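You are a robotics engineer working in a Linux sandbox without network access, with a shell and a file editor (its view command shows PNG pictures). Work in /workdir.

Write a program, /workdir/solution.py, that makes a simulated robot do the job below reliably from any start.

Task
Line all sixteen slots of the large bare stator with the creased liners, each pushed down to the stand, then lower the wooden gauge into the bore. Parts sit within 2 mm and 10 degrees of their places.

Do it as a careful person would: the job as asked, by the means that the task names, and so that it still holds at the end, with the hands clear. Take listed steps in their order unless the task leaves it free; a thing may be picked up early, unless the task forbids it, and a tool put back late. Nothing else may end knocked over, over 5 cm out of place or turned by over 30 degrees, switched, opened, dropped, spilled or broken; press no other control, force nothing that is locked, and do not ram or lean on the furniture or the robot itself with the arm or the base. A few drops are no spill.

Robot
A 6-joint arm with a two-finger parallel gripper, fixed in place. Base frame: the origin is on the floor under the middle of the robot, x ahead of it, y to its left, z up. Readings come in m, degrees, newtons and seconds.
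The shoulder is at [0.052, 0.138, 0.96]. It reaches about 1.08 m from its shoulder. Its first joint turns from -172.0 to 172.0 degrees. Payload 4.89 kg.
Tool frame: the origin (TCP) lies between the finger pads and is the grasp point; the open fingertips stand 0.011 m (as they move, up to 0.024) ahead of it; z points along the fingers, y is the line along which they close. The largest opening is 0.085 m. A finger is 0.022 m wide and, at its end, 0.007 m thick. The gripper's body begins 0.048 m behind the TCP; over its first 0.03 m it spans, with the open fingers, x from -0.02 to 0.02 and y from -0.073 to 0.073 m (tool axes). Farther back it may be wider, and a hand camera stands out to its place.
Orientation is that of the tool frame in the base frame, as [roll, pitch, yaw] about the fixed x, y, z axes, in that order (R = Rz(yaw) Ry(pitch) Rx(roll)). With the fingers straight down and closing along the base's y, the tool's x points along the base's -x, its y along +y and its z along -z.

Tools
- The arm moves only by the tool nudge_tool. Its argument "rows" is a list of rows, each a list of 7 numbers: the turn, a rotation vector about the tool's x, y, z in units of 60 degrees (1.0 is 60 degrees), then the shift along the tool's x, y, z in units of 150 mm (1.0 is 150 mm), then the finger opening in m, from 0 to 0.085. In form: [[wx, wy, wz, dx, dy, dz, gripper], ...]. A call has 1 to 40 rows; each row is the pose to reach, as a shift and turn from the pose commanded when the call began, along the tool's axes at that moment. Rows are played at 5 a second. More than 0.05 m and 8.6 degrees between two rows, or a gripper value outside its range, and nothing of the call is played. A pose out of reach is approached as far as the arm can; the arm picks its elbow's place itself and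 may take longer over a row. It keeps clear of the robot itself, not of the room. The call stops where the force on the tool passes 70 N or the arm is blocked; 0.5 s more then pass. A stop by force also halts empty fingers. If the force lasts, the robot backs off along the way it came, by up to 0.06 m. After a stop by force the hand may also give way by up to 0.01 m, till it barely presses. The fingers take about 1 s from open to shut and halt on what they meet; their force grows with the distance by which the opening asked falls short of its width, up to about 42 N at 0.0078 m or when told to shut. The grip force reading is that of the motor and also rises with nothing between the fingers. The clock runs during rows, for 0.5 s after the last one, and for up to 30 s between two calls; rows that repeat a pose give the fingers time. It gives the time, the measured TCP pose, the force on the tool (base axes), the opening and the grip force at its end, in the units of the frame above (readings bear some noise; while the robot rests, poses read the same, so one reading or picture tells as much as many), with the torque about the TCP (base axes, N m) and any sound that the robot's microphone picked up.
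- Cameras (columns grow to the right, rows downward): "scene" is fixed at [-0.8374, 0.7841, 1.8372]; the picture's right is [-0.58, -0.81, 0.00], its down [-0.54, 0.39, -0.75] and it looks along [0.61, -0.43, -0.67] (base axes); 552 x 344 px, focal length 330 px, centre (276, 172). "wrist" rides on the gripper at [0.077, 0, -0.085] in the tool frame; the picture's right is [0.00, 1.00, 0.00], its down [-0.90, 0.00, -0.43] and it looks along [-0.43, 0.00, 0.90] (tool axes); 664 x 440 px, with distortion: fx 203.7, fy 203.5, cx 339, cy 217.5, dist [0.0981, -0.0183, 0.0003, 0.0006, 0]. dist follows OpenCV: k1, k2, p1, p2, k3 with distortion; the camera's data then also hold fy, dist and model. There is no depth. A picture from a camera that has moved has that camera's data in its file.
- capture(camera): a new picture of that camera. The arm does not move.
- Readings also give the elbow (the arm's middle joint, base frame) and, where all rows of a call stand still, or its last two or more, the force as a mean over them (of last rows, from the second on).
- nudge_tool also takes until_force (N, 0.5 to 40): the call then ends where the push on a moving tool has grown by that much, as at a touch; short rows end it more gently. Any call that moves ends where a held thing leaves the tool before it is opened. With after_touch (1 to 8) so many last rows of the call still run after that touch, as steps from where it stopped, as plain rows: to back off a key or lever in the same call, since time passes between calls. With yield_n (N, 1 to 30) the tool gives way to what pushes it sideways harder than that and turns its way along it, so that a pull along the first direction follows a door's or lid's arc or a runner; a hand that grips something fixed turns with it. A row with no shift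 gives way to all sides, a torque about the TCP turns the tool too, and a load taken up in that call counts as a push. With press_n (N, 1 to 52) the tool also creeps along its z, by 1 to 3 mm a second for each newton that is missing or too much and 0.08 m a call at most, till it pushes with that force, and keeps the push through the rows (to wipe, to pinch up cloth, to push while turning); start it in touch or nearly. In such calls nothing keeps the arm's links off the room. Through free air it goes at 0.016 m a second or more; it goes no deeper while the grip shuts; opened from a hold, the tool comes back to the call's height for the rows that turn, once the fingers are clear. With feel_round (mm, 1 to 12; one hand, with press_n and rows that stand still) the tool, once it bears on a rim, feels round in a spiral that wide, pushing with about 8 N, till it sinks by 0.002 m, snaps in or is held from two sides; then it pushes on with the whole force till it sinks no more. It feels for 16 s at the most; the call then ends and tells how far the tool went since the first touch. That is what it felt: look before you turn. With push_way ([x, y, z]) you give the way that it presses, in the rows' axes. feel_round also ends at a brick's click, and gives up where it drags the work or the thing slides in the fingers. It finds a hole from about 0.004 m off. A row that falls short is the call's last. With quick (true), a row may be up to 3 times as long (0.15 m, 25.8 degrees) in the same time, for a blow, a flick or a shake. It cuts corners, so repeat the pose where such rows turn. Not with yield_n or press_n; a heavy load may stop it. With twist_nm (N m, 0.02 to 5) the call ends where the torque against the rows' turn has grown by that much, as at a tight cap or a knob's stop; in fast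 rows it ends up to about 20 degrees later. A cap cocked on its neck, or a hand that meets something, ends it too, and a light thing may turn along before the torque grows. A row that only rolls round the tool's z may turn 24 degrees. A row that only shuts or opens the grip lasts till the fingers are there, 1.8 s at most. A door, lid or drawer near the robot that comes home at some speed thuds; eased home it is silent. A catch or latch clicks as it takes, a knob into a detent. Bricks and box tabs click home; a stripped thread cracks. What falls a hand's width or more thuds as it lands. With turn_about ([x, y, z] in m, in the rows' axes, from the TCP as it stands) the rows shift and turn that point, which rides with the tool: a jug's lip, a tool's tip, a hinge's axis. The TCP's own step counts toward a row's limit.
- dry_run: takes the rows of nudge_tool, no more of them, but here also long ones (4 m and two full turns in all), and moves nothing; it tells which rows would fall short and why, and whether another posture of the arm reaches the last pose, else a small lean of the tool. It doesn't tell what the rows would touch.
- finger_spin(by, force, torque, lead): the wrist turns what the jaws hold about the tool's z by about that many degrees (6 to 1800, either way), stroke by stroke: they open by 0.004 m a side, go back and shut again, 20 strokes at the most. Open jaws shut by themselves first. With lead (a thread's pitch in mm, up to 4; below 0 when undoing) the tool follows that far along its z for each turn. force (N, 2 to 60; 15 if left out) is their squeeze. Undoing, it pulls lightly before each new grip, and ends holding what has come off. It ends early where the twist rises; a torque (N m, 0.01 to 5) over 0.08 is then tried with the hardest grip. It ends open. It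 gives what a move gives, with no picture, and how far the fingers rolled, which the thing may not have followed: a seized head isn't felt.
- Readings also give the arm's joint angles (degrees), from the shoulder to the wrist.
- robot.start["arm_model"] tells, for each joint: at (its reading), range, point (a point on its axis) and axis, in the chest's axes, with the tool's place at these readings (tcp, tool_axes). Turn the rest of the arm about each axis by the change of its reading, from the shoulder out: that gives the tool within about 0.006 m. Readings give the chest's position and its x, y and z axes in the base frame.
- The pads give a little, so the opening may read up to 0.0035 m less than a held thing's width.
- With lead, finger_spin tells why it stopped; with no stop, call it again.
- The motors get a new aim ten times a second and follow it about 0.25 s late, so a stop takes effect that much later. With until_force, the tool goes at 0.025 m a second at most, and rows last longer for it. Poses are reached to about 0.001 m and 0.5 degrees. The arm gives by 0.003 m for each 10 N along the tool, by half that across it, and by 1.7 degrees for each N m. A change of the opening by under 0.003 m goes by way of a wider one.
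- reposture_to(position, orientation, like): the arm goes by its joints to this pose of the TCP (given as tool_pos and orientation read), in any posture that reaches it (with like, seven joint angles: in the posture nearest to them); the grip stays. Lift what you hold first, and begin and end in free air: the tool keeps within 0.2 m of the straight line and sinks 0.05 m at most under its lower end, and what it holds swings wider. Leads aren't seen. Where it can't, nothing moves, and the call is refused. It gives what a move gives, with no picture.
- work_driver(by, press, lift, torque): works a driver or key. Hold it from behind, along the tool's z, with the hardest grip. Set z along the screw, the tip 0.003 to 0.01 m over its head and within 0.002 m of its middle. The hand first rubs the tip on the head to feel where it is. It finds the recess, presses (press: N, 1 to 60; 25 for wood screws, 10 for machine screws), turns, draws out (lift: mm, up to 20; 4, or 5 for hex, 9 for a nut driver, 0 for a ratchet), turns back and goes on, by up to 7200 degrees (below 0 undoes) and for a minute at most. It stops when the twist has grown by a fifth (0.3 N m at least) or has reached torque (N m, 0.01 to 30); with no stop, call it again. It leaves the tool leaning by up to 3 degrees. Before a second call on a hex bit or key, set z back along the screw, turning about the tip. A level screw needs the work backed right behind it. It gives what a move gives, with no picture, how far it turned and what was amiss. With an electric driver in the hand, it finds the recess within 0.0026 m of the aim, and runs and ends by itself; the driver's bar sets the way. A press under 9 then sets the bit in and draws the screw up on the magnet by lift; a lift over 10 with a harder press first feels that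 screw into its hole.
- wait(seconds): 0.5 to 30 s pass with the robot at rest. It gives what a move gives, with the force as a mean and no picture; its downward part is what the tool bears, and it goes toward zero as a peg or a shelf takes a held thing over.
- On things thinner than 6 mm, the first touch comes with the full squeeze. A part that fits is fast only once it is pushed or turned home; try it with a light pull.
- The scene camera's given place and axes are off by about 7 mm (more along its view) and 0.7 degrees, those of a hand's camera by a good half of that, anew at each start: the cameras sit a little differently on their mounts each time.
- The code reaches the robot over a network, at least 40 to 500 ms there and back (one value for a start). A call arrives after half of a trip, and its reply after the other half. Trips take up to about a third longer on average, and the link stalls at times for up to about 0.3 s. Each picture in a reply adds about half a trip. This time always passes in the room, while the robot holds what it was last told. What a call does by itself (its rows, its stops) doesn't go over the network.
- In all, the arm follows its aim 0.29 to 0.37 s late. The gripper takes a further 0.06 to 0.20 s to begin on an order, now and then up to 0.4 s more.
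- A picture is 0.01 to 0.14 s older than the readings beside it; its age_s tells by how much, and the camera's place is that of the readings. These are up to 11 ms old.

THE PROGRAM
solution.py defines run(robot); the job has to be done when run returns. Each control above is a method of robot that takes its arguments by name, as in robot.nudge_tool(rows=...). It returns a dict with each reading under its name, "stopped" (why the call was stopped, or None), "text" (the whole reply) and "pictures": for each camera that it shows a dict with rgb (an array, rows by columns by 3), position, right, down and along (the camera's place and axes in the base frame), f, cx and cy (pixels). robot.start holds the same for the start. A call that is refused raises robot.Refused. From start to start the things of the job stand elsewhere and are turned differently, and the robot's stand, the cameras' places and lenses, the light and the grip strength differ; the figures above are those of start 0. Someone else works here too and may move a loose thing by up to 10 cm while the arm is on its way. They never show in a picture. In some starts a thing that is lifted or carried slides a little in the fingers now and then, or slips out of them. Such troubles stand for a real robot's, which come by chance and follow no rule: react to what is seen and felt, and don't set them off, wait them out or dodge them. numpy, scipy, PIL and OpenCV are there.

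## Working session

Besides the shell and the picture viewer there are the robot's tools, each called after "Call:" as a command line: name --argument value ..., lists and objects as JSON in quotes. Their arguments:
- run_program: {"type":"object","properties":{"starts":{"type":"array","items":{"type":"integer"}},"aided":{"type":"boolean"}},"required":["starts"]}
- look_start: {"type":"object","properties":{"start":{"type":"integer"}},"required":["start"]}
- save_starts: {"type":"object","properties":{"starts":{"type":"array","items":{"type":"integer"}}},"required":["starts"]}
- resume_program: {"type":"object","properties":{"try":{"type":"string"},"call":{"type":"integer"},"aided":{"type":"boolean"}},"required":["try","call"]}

Start 0 reads:
clock: 0.0
tool_pos: [0.57, 0.1646, 1.0022]
orientation: [-180.0, 0.0, -180.0]
contact_force: [-0.6, 0.9, 0.1]
wrist_torque: [-0.02, 0.04, 0.02]
gripper_width: 0.0851
gripper_force: 0.1
joint angles: [3.4, 7.0, 0.0, 103.5, 110.5, 90.0, 3.4]
elbow: [0.11, 0.0099, 1.3817]
chest position: [0.0001, 0.0, 0.9601]
chest axes: [[1.0, 0.0, 0.0], [0.0, 1.0, 0.0], [0.0, 0.0, 1.0]]
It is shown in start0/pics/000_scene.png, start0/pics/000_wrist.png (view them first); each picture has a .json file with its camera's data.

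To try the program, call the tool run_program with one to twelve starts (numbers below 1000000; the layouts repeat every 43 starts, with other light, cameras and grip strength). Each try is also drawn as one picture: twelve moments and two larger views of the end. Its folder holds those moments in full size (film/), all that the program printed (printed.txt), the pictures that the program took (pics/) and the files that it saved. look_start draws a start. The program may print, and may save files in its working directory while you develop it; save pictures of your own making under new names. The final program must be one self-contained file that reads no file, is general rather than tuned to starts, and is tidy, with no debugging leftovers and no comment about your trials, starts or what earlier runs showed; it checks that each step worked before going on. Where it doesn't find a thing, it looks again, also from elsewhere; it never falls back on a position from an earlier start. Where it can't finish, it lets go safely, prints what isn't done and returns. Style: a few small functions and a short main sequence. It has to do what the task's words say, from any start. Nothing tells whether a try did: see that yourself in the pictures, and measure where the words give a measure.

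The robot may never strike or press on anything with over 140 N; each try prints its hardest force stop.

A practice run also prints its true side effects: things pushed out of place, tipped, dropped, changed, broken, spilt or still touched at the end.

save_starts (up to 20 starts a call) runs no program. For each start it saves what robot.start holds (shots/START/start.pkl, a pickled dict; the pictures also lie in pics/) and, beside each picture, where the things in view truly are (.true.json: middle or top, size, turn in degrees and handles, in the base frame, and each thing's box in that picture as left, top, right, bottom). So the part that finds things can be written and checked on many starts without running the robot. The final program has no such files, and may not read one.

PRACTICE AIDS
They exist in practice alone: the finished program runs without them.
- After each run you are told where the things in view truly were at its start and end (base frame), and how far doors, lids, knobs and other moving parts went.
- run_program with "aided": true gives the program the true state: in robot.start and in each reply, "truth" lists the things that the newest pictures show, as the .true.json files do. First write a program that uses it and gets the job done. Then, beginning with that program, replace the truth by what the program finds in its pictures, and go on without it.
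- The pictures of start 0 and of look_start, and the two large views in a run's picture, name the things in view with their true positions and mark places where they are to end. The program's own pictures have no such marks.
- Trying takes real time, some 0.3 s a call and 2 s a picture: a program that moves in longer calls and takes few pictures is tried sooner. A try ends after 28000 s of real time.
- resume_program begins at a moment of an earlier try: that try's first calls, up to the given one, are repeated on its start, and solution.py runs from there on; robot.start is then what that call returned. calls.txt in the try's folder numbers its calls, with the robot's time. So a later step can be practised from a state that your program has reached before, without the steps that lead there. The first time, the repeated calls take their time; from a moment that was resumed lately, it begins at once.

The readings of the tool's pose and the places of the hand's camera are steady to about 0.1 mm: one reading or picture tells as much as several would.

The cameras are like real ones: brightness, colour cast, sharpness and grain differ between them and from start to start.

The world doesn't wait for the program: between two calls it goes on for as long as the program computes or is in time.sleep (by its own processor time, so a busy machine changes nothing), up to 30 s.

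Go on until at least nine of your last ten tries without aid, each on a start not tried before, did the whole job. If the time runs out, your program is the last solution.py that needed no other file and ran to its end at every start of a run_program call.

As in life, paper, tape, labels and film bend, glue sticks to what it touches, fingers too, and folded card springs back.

```bash
cd /workdir; ls -laR . | head -50; cat start0/pics/*.json; nproc; free -g; python3 -c "import cv2, scipy, numpy; print(cv2.__version__, scipy.__version__, numpy.__version__)"
```

```text
.:
total 16
drwxr-xr-x  4 agent agent 4096 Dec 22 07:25 .
drwxr-xr-x 22 root  root  4096 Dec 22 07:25 ..
drwxr-xr-x  2 agent agent 4096 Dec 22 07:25 pics
drwxr-xr-x  3 agent agent 4096 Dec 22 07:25 start0

./pics:
total 8
drwxr-xr-x 2 agent agent 4096 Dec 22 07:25 .
drwxr-xr-x 4 agent agent 4096 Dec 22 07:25 ..

./start0:
total 12
drwxr-xr-x 3 agent agent 4096 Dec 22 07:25 .
drwxr-xr-x 4 agent agent 4096 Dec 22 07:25 ..
drwxr-xr-x 2 agent agent 4096 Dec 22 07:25 pics

./start0/pics:
total 760
drwxr-xr-x 2 agent agent   4096 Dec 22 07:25 .
drwxr-xr-x 3 agent agent   4096 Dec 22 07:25 ..
-rw-r--r-- 1 agent agent    200 Jan  1  1970 000_scene.json
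-rw-r--r-- 1 agent agent 348476 Jan  1  1970 000_scene.png
-rw-r--r-- 1 agent agent    270 Jan  1  1970 000_wrist.json
-rw-r--r-- 1 agent agent 405906 Jan  1  1970 000_wrist.png
{"position": [-0.8374, 0.7841, 1.8372], "right": [-0.5822, -0.8131, 0.0], "down": [-0.5415, 0.3878, -0.7459], "along": [0.6065, -0.4343, -0.6661], "f": 329.7, "cx": 276.0, "cy": 172.0, "age_s": 0.039}{"position": [0.4929, 0.1646, 1.0873], "right": [0.0002, 1.0, -0.0006], "down": [0.9028, 0.0001, 0.43], "along": [0.43, -0.0005, -0.9028], "f": 203.7, "cx": 339.0, "cy": 217.5, "fy": 203.5, "dist": [0.0981, -0.0183, 0.0003, 0.0006, 0], "model": "radial", "age_s": 0.042}2
               total        used        free      shared  buff/cache   available
Mem:               3           0           3           0           0           3
Swap:              0           0           0
4.12.0 1.16.1 2.3.5
```

View /workdir/start0/pics/000_scene.png

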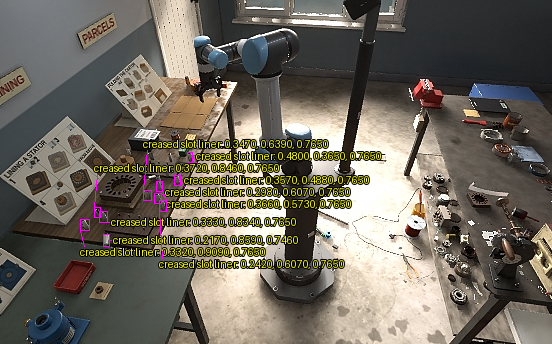

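View /workdir/start0/pics/000_wrist.png

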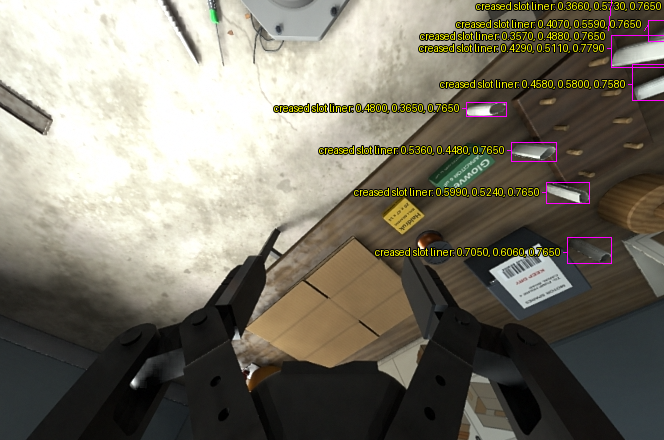

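Call:
save_starts --starts '[0,1,2,3,4,5,6,7,8,9,10,11,12,13,14,15,16,17,18,19]'

```text
shots/0: start.pkl, pics/000_scene.true.json, pics/000_wrist.true.json
shots/1: start.pkl, pics/000_scene.true.json, pics/000_wrist.true.json
shots/2: start.pkl, pics/000_scene.true.json, pics/000_wrist.true.json
shots/3: start.pkl, pics/000_scene.true.json, pics/000_wrist.true.json
shots/4: start.pkl, pics/000_scene.true.json, pics/000_wrist.true.json
shots/5: start.pkl, pics/000_scene.true.json, pics/000_wrist.true.json
shots/6: start.pkl, pics/000_scene.true.json, pics/000_wrist.true.json
shots/7: start.pkl, pics/000_scene.true.json, pics/000_wrist.true.json
shots/8: start.pkl, pics/000_scene.true.json, pics/000_wrist.true.json
shots/9: start.pkl, pics/000_scene.true.json, pics/000_wrist.true.json
shots/10: start.pkl, pics/000_scene.true.json, pics/000_wrist.true.json
shots/11: start.pkl, pics/000_scene.true.json, pics/000_wrist.true.json
shots/12: start.pkl, pics/000_scene.true.json, pics/000_wrist.true.json
shots/13: start.pkl, pics/000_scene.true.json, pics/000_wrist.true.json
shots/14: start.pkl, pics/000_scene.true.json, pics/000_wrist.true.json
shots/15: start.pkl, pics/000_scene.true.json, pics/000_wrist.true.json
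shots/16: start.pkl, pics/000_scene.true.json, pics/000_wrist.true.json
shots/17: start.pkl, pics/000_scene.true.json, pics/000_wrist.true.json
shots/18: start.pkl, pics/000_scene.true.json, pics/000_wrist.true.json
shots/19: start.pkl, pics/000_scene.true.json, pics/000_wrist.true.json
```

Call:
look_start --start 1

```text
clock: 0.0
tool_pos: [0.315, 0.4385, 1.0341]
orientation: [-180.0, -0.1, 180.0]
contact_force: [-0.7, 0.0, -0.2]
wrist_torque: [-0.02, -0.04, 0.02]
gripper_width: 0.085
gripper_force: 0.1
joint angles: [44.5, 1.8, 0.0, 104.3, 106.0, 90.0, 44.5]
elbow: [0.0659, 0.0142, 1.382]
chest position: [-0.0, 0.0001, 0.96]
chest axes: [[1.0, 0.0, 0.0], [0.0, 1.0, 0.0], [0.0, 0.0, 1.0]]
pictures: runs/002_start1/pics/000_scene.png, runs/002_start1/pics/000_wrist.png
```

```bash
cd /workdir; ls; ls shots/0 shots/0/pics; python3 -c "
import json
for c in ['scene','wrist']:
    d=json.load(open('shots/0/pics/000_%s.true.json'%c))
    print(c, type(d))
    for t in (d if isinstance(d,list) else d.items()): print(t)
"; python3 -c "
import pickle
d=pickle.load(open('shots/0/start.pkl','rb'))
for k,v in d.items():
    if k!='pictures': print(k, v)
    else:
        for c,p in v.items(): print(c,{kk:(vv if kk!='rgb' else vv.shape) for kk,vv in p.items()})
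"
```

```text
pics
runs
shots
start0
shots/0:
pics
start.pkl

shots/0/pics:
000_scene.json
000_scene.png
000_scene.true.json
000_wrist.json
000_wrist.png
000_wrist.true.json
scene <class 'dict'>
('time_s', 0.0)
('things', [{'name': 'creased slot liner', 'centre': [0.333, 0.834, 0.765], 'size': [0.02, 0.014, 0.05], 'yaw': 120.0, 'tilt': 0, 'foot_top_z': [0.74, 0.79], 'box': [99, 211, 107, 222]}, {'name': 'creased slot liner', 'centre': [0.332, 0.909, 0.765], 'size': [0.02, 0.014, 0.05], 'yaw': -56.0, 'tilt': 0, 'foot_top_z': [0.74, 0.79], 'box': [80, 219, 89, 230]}, {'name': 'creased slot liner', 'centre': [0.372, 0.846, 0.765], 'size': [0.02, 0.014, 0.05], 'yaw': 13.0, 'tilt': 0, 'foot_top_z': [0.74, 0.79], 'box': [94, 207, 100, 217]}, {'name': 'creased slot liner', 'centre': [0.217, 0.859, 0.746], 'size': [0.02, 0.014, 0.05], 'yaw': -110.0, 'tilt': 90, 'foot_top_z': [0.738, 0.755], 'box': [103, 234, 109, 246]}, {'name': 'creased slot liner', 'centre': [0.347, 0.639, 0.765], 'size': [0.02, 0.014, 0.05], 'yaw': 50.0, 'tilt': 0, 'foot_top_z': [0.74, 0.79], 'box': [143, 190, 151, 200]}, {'name': 'creased slot liner', 'centre': [0.298, 0.607, 0.765], 'size': [0.02, 0.014, 0.05], 'yaw': -117.0, 'tilt': 0, 'foot_top_z': [0.74, 0.79], 'box': [154, 193, 161, 203]}, {'name': 'creased slot liner', 'centre': [0.366, 0.573, 0.765], 'size': [0.02, 0.014, 0.05], 'yaw': 129.0, 'tilt': 0, 'foot_top_z': [0.74, 0.79], 'box': [156, 181, 162, 191]}, {'name': 'creased slot liner', 'centre': [0.407, 0.559, 0.765], 'size': [0.02, 0.014, 0.05], 'yaw': -43.0, 'tilt': 0, 'foot_top_z': [0.74, 0.79]}, {'name': 'creased slot liner', 'centre': [0.242, 0.607, 0.765], 'size': [0.02, 0.014, 0.05], 'yaw': 109.0, 'tilt': 0, 'foot_top_z': [0.74, 0.79], 'box': [159, 200, 166, 211]}, {'name': 'creased slot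 liner', 'centre': [0.599, 0.524, 0.765], 'size': [0.02, 0.014, 0.05], 'yaw': 39.0, 'tilt': 0, 'foot_top_z': [0.74, 0.79]}, {'name': 'creased slot liner', 'centre': [0.429, 0.511, 0.779], 'size': [0.02, 0.014, 0.05], 'yaw': -177.0, 'tilt': 0, 'foot_top_z': [0.754, 0.804]}, {'name': 'creased slot liner', 'centre': [0.458, 0.58, 0.758], 'size': [0.02, 0.014, 0.05], 'yaw': -140.0, 'tilt': 59, 'foot_top_z': [0.737, 0.778]}, {'name': 'creased slot liner', 'centre': [0.536, 0.448, 0.765], 'size': [0.02, 0.014, 0.05], 'yaw': 145.0, 'tilt': 0, 'foot_top_z': [0.74, 0.79]}, {'name': 'creased slot liner', 'centre': [0.48, 0.365, 0.765], 'size': [0.02, 0.014, 0.05], 'yaw': -82.0, 'tilt': 0, 'foot_top_z': [0.74, 0.79], 'box': [187, 152, 192, 162]}, {'name': 'creased slot liner', 'centre': [0.705, 0.606, 0.765], 'size': [0.02, 0.014, 0.05], 'yaw': 173.0, 'tilt': 0, 'foot_top_z': [0.74, 0.79]}, {'name': 'creased slot liner', 'centre': [0.357, 0.488, 0.765], 'size': [0.02, 0.014, 0.05], 'yaw': -107.0, 'tilt': 0, 'foot_top_z': [0.74, 0.79], 'box': [174, 175, 180, 185]}])
wrist <class 'dict'>
('time_s', 0.0)
('things', [{'name': 'creased slot liner', 'centre': [0.333, 0.834, 0.765], 'size': [0.02, 0.014, 0.05], 'yaw': 120.0, 'tilt': 0, 'foot_top_z': [0.74, 0.79]}, {'name': 'creased slot liner', 'centre': [0.332, 0.909, 0.765], 'size': [0.02, 0.014, 0.05], 'yaw': -56.0, 'tilt': 0, 'foot_top_z': [0.74, 0.79]}, {'name': 'creased slot liner', 'centre': [0.372, 0.846, 0.765], 'size': [0.02, 0.014, 0.05], 'yaw': 13.0, 'tilt': 0, 'foot_top_z': [0.74, 0.79]}, {'name': 'creased slot liner', 'centre': [0.217, 0.859, 0.746], 'size': [0.02, 0.014, 0.05], 'yaw': -110.0, 'tilt': 90, 'foot_top_z': [0.738, 0.755]}, {'name': 'creased slot liner', 'centre': [0.347, 0.639, 0.765], 'size': [0.02, 0.014, 0.05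], 'yaw': 50.0, 'tilt': 0, 'foot_top_z': [0.74, 0.79]}, {'name': 'creased slot liner', 'centre': [0.298, 0.607, 0.765], 'size': [0.02, 0.014, 0.05], 'yaw': -117.0, 'tilt': 0, 'foot_top_z': [0.74, 0.79]}, {'name': 'creased slot liner', 'centre': [0.366, 0.573, 0.765], 'size': [0.02, 0.014, 0.05], 'yaw': 129.0, 'tilt': 0, 'foot_top_z': [0.74, 0.79], 'box': [678, -15, 692, 3]}, {'name': 'creased slot liner', 'centre': [0.407, 0.559, 0.765], 'size': [0.02, 0.014, 0.05], 'yaw': -43.0, 'tilt': 0, 'foot_top_z': [0.74, 0.79], 'box': [648, 20, 694, 41]}, {'name': 'creased slot liner', 'centre': [0.242, 0.607, 0.765], 'size': [0.02, 0.014, 0.05], 'yaw': 109.0, 'tilt': 0, 'foot_top_z': [0.74, 0.79]}, {'name': 'creased slot liner', 'centre': [0.599, 0.524, 0.765], 'size': [0.02, 0.014, 0.05], 'yaw': 39.0, 'tilt': 0, 'foot_top_z': [0.74, 0.79], 'box': [546, 182, 589, 203]}, {'name': 'creased slot liner', 'centre': [0.429, 0.511, 0.779], 'size': [0.02, 0.014, 0.05], 'yaw': -177.0, 'tilt': 0, 'foot_top_z': [0.754, 0.804], 'box': [611, 35, 682, 67]}, {'name': 'creased slot liner', 'centre': [0.458, 0.58, 0.758], 'size': [0.02, 0.014, 0.05], 'yaw': -140.0, 'tilt': 59, 'foot_top_z': [0.737, 0.778], 'box': [632, 64, 694, 100]}, {'name': 'creased slot liner', 'centre': [0.536, 0.448, 0.765], 'size': [0.02, 0.014, 0.05], 'yaw': 145.0, 'tilt': 0, 'foot_top_z': [0.74, 0.79], 'box': [511, 142, 556, 161]}, {'name': 'creased slot liner', 'centre': [0.48, 0.365, 0.765], 'size': [0.02, 0.014, 0.05], 'yaw': -82.0, 'tilt': 0, 'foot_top_z': [0.74, 0.79], 'box': [466, 102, 506, 116]}, {'name': 'creased slot liner', 'centre': [0.705, 0.606, 0.765], 'size': [0.02, 0.014, 0.05], 'yaw': 173.0, 'tilt': 0, 'foot_top_z': [0.74, 0.79], 'box': [567, 237, 611, 263]}, {'name': 'creased slot liner', 'centre': [0.357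, 0.488, 0.765], 'size': [0.02, 0.014, 0.05], 'yaw': -107.0, 'tilt': 0, 'foot_top_z': [0.74, 0.79], 'box': [612, -17, 642, -10]}])
stopped None
text clock: 0.0
tool_pos: [0.57, 0.1646, 1.0022]
orientation: [-180.0, 0.0, -180.0]
contact_force: [-0.6, 0.9, 0.1]
wrist_torque: [-0.02, 0.04, 0.02]
gripper_width: 0.0851
gripper_force: 0.1
joint angles: [3.4, 7.0, 0.0, 103.5, 110.5, 90.0, 3.4]
elbow: [0.11, 0.0099, 1.3817]
chest position: [0.0001, 0.0, 0.9601]
chest axes: [[1.0, 0.0, 0.0], [0.0, 1.0, 0.0], [0.0, 0.0, 1.0]]
clock 0.0
tool_pos [0.57, 0.1646, 1.0022]
orientation [-180.0, 0.0, -180.0]
contact_force [-0.6, 0.9, 0.1]
wrist_torque [-0.02, 0.04, 0.02]
gripper_width 0.0851
gripper_force 0.1
joint angles [3.4, 7.0, 0.0, 103.5, 110.5, 90.0, 3.4]
elbow [0.11, 0.0099, 1.3817]
chest position [0.0001, 0.0, 0.9601]
chest axes [[1.0, 0.0, 0.0], [0.0, 1.0, 0.0], [0.0, 0.0, 1.0]]
scene {'position': array([-0.8374,  0.7841,  1.8372]), 'right': array([-0.5822, -0.8131,  0.    ]), 'down': array([-0.5415,  0.3878, -0.7459]), 'along': array([ 0.6065, -0.4343, -0.6661]), 'f': 329.7, 'cx': 276.0, 'cy': 172.0, 'age_s': 0.039, 'rgb': (344, 552, 3)}
wrist {'position': array([0.4929, 0.1646, 1.0873]), 'right': array([ 2.e-04,  1.e+00, -6.e-04]), 'down': array([9.028e-01, 1.000e-04, 4.300e-01]), 'along': array([ 4.300e-01, -5.000e-04, -9.028e-01]), 'f': 203.7, 'cx': 339.0, 'cy': 217.5, 'fy': 203.5, 'dist': array([ 0.0981, -0.0183,  0.0003,  0.0006,  0.    ]), 'model': 'radial', 'age_s': 0.042, 'rgb': (440, 664, 3)}
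arm_model {'at': [3.41, 7.0, 0.0, 103.53, 110.53, 90.01, 3.41], 'range': [[-170.0, 170.0], [-95.0, 112.0], [0.0, 0.0], [2.0, 164.0], [-66.0, 273.0], [-170.0, 170.0], [-175.0, 175.0]], 'point': [[0.06, 0.0, 0.0], [0.0518, 0.1378, 0.0], [0.0518, 0.1378, 0.0], [0.1113, 0.0101, 0.4218], [0.4777, 0.0319, 0.2843], [0.4702, 0.1587, 0.2843], [0.57, 0.1646, 0.1843]], 'axis': [[0.0, 0.0, 1.0], [-0.0595, 0.9982, 0.0], [0.0, 0.0, 0.0], [-0.0595, 0.9982, 0.0], [0.0595, -0.9982, 0.0], [-0.9982, -0.0595, 0.0001], [-0.0001, -0.0002, -1.0]], 'slides': [False, False, False, False, False, False, False], 'tcp': [0.57, 0.1646, 0.0423], 'tool_axes': [[-1.0, 0.0, 0.0001], [0.0, 1.0, -0.0002], [-0.0001, -0.0002, -1.0]]}
```

View /workdir/runs/002_start1/pics/000_scene.png

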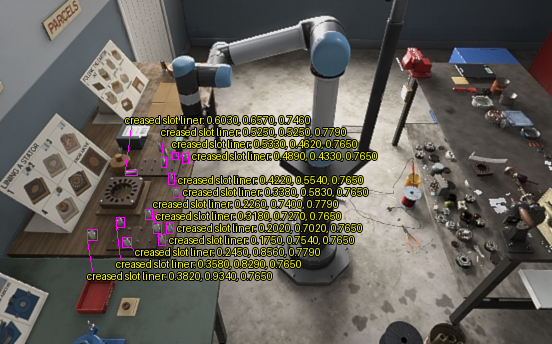

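View /workdir/runs/002_start1/pics/000_wrist.png

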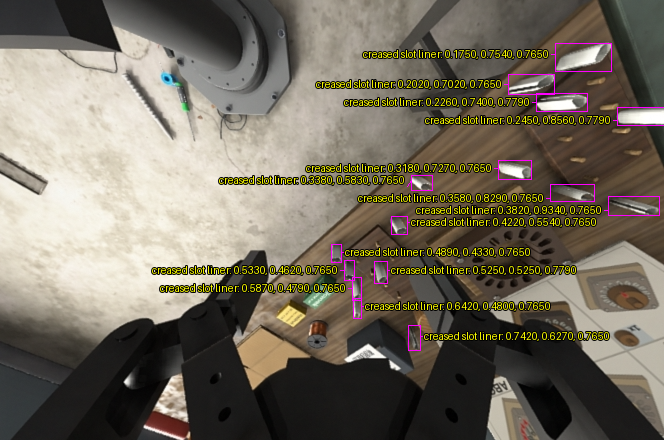

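Call:
save_starts --starts '[20,21,22,23,24,25,26,27,28,29,30,31,32,33,34,35,36,37,38,39]'

```text
shots/20: start.pkl, pics/000_scene.true.json, pics/000_wrist.true.json
shots/21: start.pkl, pics/000_scene.true.json, pics/000_wrist.true.json
shots/22: start.pkl, pics/000_scene.true.json, pics/000_wrist.true.json
shots/23: start.pkl, pics/000_scene.true.json, pics/000_wrist.true.json
shots/24: start.pkl, pics/000_scene.true.json, pics/000_wrist.true.json
shots/25: start.pkl, pics/000_scene.true.json, pics/000_wrist.true.json
shots/26: start.pkl, pics/000_scene.true.json, pics/000_wrist.true.json
shots/27: start.pkl, pics/000_scene.true.json, pics/000_wrist.true.json
shots/28: start.pkl, pics/000_scene.true.json, pics/000_wrist.true.json
shots/29: start.pkl, pics/000_scene.true.json, pics/000_wrist.true.json
shots/30: start.pkl, pics/000_scene.true.json, pics/000_wrist.true.json
shots/31: start.pkl, pics/000_scene.true.json, pics/000_wrist.true.json
shots/32: start.pkl, pics/000_scene.true.json, pics/000_wrist.true.json
shots/33: start.pkl, pics/000_scene.true.json, pics/000_wrist.true.json
shots/34: start.pkl, pics/000_scene.true.json, pics/000_wrist.true.json
shots/35: start.pkl, pics/000_scene.true.json, pics/000_wrist.true.json
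shots/36: start.pkl, pics/000_scene.true.json, pics/000_wrist.true.json
shots/37: start.pkl, pics/000_scene.true.json, pics/000_wrist.true.json
shots/38: start.pkl, pics/000_scene.true.json, pics/000_wrist.true.json
shots/39: start.pkl, pics/000_scene.true.json, pics/000_wrist.true.json
```

Call:
save_starts --starts '[40,41,42,43,44]'

```text
shots/40: start.pkl, pics/000_scene.true.json, pics/000_wrist.true.json
shots/41: start.pkl, pics/000_scene.true.json, pics/000_wrist.true.json
shots/42: start.pkl, pics/000_scene.true.json, pics/000_wrist.true.json
shots/43: start.pkl, pics/000_scene.true.json, pics/000_wrist.true.json
shots/44: start.pkl, pics/000_scene.true.json, pics/000_wrist.true.json
```

```bash
cd /workdir; python3 -c "
import json,pickle,collections
for s in range(45):
    d=json.load(open('shots/%d/pics/000_scene.true.json'%s))
    st=pickle.load(open('shots/%d/start.pkl'%s,'rb'))
    c=collections.Counter(t['name'] for t in d['things'])
    L=[t for t in d['things'] if 'liner' in t['name']]
    print(s, dict(c), st['tool_pos'], st['chest position'], 'tilts',[(t['tilt'],t['centre'][2]) for t in L if t['tilt']>3], 'z',collections.Counter(t['centre'][2] for t in L if t['tilt']<=3), set(tuple(t['size']) for t in L))
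"
```

```text
0 {'creased slot liner': 16} [0.57, 0.1646, 1.0022] [0.0001, 0.0, 0.9601] tilts [(90, 0.746), (59, 0.758)] z Counter({0.765: 13, 0.779: 1}) {(0.02, 0.014, 0.05)}
1 {'creased slot liner': 16} [0.315, 0.4385, 1.0341] [-0.0, 0.0001, 0.96] tilts [(90, 0.746)] z Counter({0.765: 12, 0.779: 3}) {(0.02, 0.014, 0.05)}
2 {'creased slot liner': 16} [0.1841, 0.5914, 1.0146] [0.0, -0.0001, 0.96] tilts [(90, 0.746), (90, 0.75), (90, 0.749)] z Counter({0.765: 13}) {(0.02, 0.014, 0.05)}
3 {'creased slot liner': 16} [-0.0342, 0.6111, 1.0187] [-0.0001, -0.0, 0.96] tilts [] z Counter({0.765: 14, 0.779: 2}) {(0.02, 0.014, 0.05)}
4 {'creased slot liner': 16} [0.4008, 0.4154, 1.0007] [0.0001, -0.0001, 0.96] tilts [] z Counter({0.765: 13, 0.779: 3}) {(0.02, 0.014, 0.05)}
5 {'creased slot liner': 15, 'wooden bore gauge': 1} [-0.001, 0.4762, 1.0879] [-0.0, -0.0001, 0.96] tilts [(52, 0.762)] z Counter({0.765: 14}) {(0.02, 0.014, 0.05)}
6 {'creased slot liner': 16} [0.5361, 0.3519, 1.0051] [-0.0001, -0.0001, 0.9599] tilts [(90, 0.75)] z Counter({0.765: 14, 0.779: 1}) {(0.02, 0.014, 0.05)}
7 {'creased slot liner': 16} [-0.1144, 0.6184, 1.0562] [0.0001, -0.0001, 0.96] tilts [] z Counter({0.765: 12, 0.779: 4}) {(0.02, 0.014, 0.05)}
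8 {'creased slot liner': 15, 'wooden bore gauge': 1} [-0.1002, 0.4428, 1.0301] [0.0001, -0.0, 0.96] tilts [(90, 0.75), (90, 0.746)] z Counter({0.765: 12, 0.779: 1}) {(0.02, 0.014, 0.05)}
9 {'creased slot liner': 16} [0.542, 0.2748, 1.1021] [0.0001, -0.0001, 0.96] tilts [(90, 0.746)] z Counter({0.765: 12, 0.779: 3}) {(0.02, 0.014, 0.05)}
10 {'creased slot liner': 16} [0.4271, 0.1992, 1.0369] [0.0002, 0.0, 0.9599] tilts [] z Counter({0.765: 13, 0.779: 3}) {(0.02, 0.014, 0.05)}
11 {'creased slot liner': 16} [-0.0799, 0.4384, 1.0302] [0.0001, 0.0, 0.9599] tilts [(90, 0.746), (90, 0.746)] z Counter({0.765: 12, 0.779: 2}) {(0.02, 0.014, 0.05)}
12 {'creased slot liner': 16} [0.1291, 0.5347, 1.0709] [-0.0, -0.0001, 0.96] tilts [(90, 0.746), (90, 0.748)] z Counter({0.765: 13, 0.779: 1}) {(0.02, 0.014, 0.05)}
13 {'creased slot liner': 15, 'wooden bore gauge': 1} [0.3523, 0.2716, 1.0795] [0.0, 0.0, 0.96] tilts [] z Counter({0.765: 14, 0.779: 1}) {(0.02, 0.014, 0.05)}
14 {'creased slot liner': 16} [0.2859, 0.4341, 1.0374] [-0.0001, -0.0002, 0.9599] tilts [(90, 0.746)] z Counter({0.765: 13, 0.779: 2}) {(0.02, 0.014, 0.05)}
15 {'creased slot liner': 16} [0.3753, 0.2392, 1.0596] [-0.0002, 0.0, 0.96] tilts [] z Counter({0.765: 14, 0.779: 2}) {(0.02, 0.014, 0.05)}
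16 {'creased slot liner': 15, 'wooden bore gauge': 1} [-0.1101, 0.5496, 1.0853] [-0.0001, -0.0, 0.9602] tilts [] z Counter({0.765: 12, 0.779: 3}) {(0.02, 0.014, 0.05)}
17 {'creased slot liner': 16} [0.4068, 0.2117, 1.0051] [0.0, 0.0001, 0.9599] tilts [(90, 0.746)] z Counter({0.765: 12, 0.779: 3}) {(0.02, 0.014, 0.05)}
18 {'creased slot liner': 16} [0.0748, 0.4591, 1.0428] [-0.0001, -0.0001, 0.9601] tilts [(90, 0.746), (90, 0.746), (90, 0.746)] z Counter({0.765: 12, 0.779: 1}) {(0.02, 0.014, 0.05)}
19 {'creased slot liner': 16} [0.5836, -0.2398, 1.0161] [-0.0001, 0.0002, 0.9599] tilts [] z Counter({0.765: 15, 0.779: 1}) {(0.02, 0.014, 0.05)}
20 {'creased slot liner': 16} [0.4346, 0.4677, 1.0667] [-0.0001, 0.0001, 0.96] tilts [(90, 0.746), (90, 0.746)] z Counter({0.765: 12, 0.779: 2}) {(0.02, 0.014, 0.05)}
21 {'creased slot liner': 16} [0.1021, 0.4776, 1.0934] [-0.0001, 0.0, 0.96] tilts [(65, 0.76), (90, 0.75), (90, 0.746)] z Counter({0.765: 11, 0.779: 2}) {(0.02, 0.014, 0.05)}
22 {'creased slot liner': 14, 'wooden bore gauge': 1, 'liner rack': 1} [-0.0134, 0.5029, 1.0109] [0.0001, 0.0002, 0.9599] tilts [(90, 0.746), (90, 0.746)] z Counter({0.765: 12, 0.755: 1}) {(0.02, 0.014, 0.05), (0.104, 0.19, 0.03)}
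23 {'creased slot liner': 16} [0.2021, 0.5042, 1.077] [-0.0001, 0.0, 0.96] tilts [] z Counter({0.765: 15, 0.779: 1}) {(0.02, 0.014, 0.05)}
24 {'creased slot liner': 16} [0.405, -0.4672, 1.0045] [-0.0002, 0.0, 0.9598] tilts [] z Counter({0.765: 14, 0.779: 2}) {(0.02, 0.014, 0.05)}
25 {'creased slot liner': 15, 'wooden bore gauge': 1} [0.1683, 0.5726, 1.033] [-0.0, -0.0001, 0.96] tilts [] z Counter({0.765: 12, 0.779: 3}) {(0.02, 0.014, 0.05)}
26 {'creased slot liner': 16} [0.3534, 0.4686, 1.0667] [0.0001, 0.0001, 0.96] tilts [(90, 0.75), (90, 0.746), (90, 0.749), (90, 0.75)] z Counter({0.765: 10, 0.779: 2}) {(0.02, 0.014, 0.05)}
27 {'creased slot liner': 16} [-0.0116, 0.4433, 1.0341] [-0.0001, 0.0, 0.9599] tilts [] z Counter({0.765: 13, 0.779: 3}) {(0.02, 0.014, 0.05)}
28 {'creased slot liner': 16} [0.527, 0.1907, 1.0636] [0.0001, -0.0001, 0.9601] tilts [(37, 0.771)] z Counter({0.765: 12, 0.779: 3}) {(0.02, 0.014, 0.05)}
29 {'creased slot liner': 16} [0.3193, 0.3449, 1.0828] [0.0, 0.0001, 0.96] tilts [] z Counter({0.765: 13, 0.779: 3}) {(0.02, 0.014, 0.05)}
30 {'creased slot liner': 16} [0.333, 0.2964, 1.0352] [-0.0001, 0.0001, 0.9599] tilts [] z Counter({0.765: 12, 0.779: 4}) {(0.02, 0.014, 0.05)}
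31 {'creased slot liner': 16} [0.3344, 0.3377, 1.0736] [-0.0, -0.0001, 0.9599] tilts [] z Counter({0.765: 12, 0.779: 4}) {(0.02, 0.014, 0.05)}
32 {'creased slot liner': 16} [0.3375, -0.3816, 1.0265] [-0.0003, -0.0001, 0.96] tilts [(90, 0.746)] z Counter({0.765: 11, 0.779: 4}) {(0.02, 0.014, 0.05)}
33 {'creased slot liner': 16} [0.0402, 0.5637, 1.0737] [0.0002, -0.0, 0.96] tilts [] z Counter({0.765: 16}) {(0.02, 0.014, 0.05)}
34 {'creased slot liner': 16} [0.2777, 0.4472, 1.1015] [-0.0001, -0.0, 0.96] tilts [(90, 0.75), (90, 0.746)] z Counter({0.765: 13, 0.779: 1}) {(0.02, 0.014, 0.05)}
35 {'creased slot liner': 16} [0.1708, 0.4702, 1.0297] [-0.0002, 0.0, 0.96] tilts [(90, 0.746), (90, 0.746)] z Counter({0.765: 12, 0.779: 2}) {(0.02, 0.014, 0.05)}
36 {'creased slot liner': 16} [-0.0766, 0.5457, 1.0789] [-0.0001, 0.0, 0.9601] tilts [] z Counter({0.765: 14, 0.779: 2}) {(0.02, 0.014, 0.05)}
37 {'creased slot liner': 16} [0.0359, 0.4604, 1.0668] [0.0001, 0.0, 0.96] tilts [(90, 0.746)] z Counter({0.765: 14, 0.779: 1}) {(0.02, 0.014, 0.05)}
38 {'creased slot liner': 16} [0.4538, 0.3873, 1.0268] [0.0001, 0.0, 0.96] tilts [] z Counter({0.765: 14, 0.779: 2}) {(0.02, 0.014, 0.05)}
39 {'creased slot liner': 16} [0.1632, 0.5873, 1.101] [-0.0001, -0.0, 0.96] tilts [(90, 0.75)] z Counter({0.765: 12, 0.779: 3}) {(0.02, 0.014, 0.05)}
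40 {'creased slot liner': 16} [0.1947, 0.4668, 1.06] [-0.0001, 0.0001, 0.96] tilts [] z Counter({0.765: 13, 0.779: 3}) {(0.02, 0.014, 0.05)}
41 {'creased slot liner': 16} [-0.0561, 0.437, 1.0506] [0.0, 0.0, 0.96] tilts [(90, 0.746)] z Counter({0.765: 15}) {(0.02, 0.014, 0.05)}
42 {'creased slot liner': 15, 'wooden bore gauge': 1} [-0.0062, 0.4819, 1.0501] [0.0001, 0.0001, 0.9599] tilts [(90, 0.746)] z Counter({0.765: 13, 0.779: 1}) {(0.02, 0.014, 0.05)}
43 {'creased slot liner': 16} [0.2062, 0.5106, 1.0722] [0.0001, 0.0001, 0.96] tilts [(90, 0.746), (59, 0.758)] z Counter({0.765: 13, 0.779: 1}) {(0.02, 0.014, 0.05)}
44 {'creased slot liner': 12, 'wooden bore gauge': 1} [-0.0205, 0.5444, 1.0032] [0.0001, -0.0, 0.9601] tilts [(90, 0.746)] z Counter({0.765: 9, 0.779: 2}) {(0.02, 0.014, 0.05)}
```

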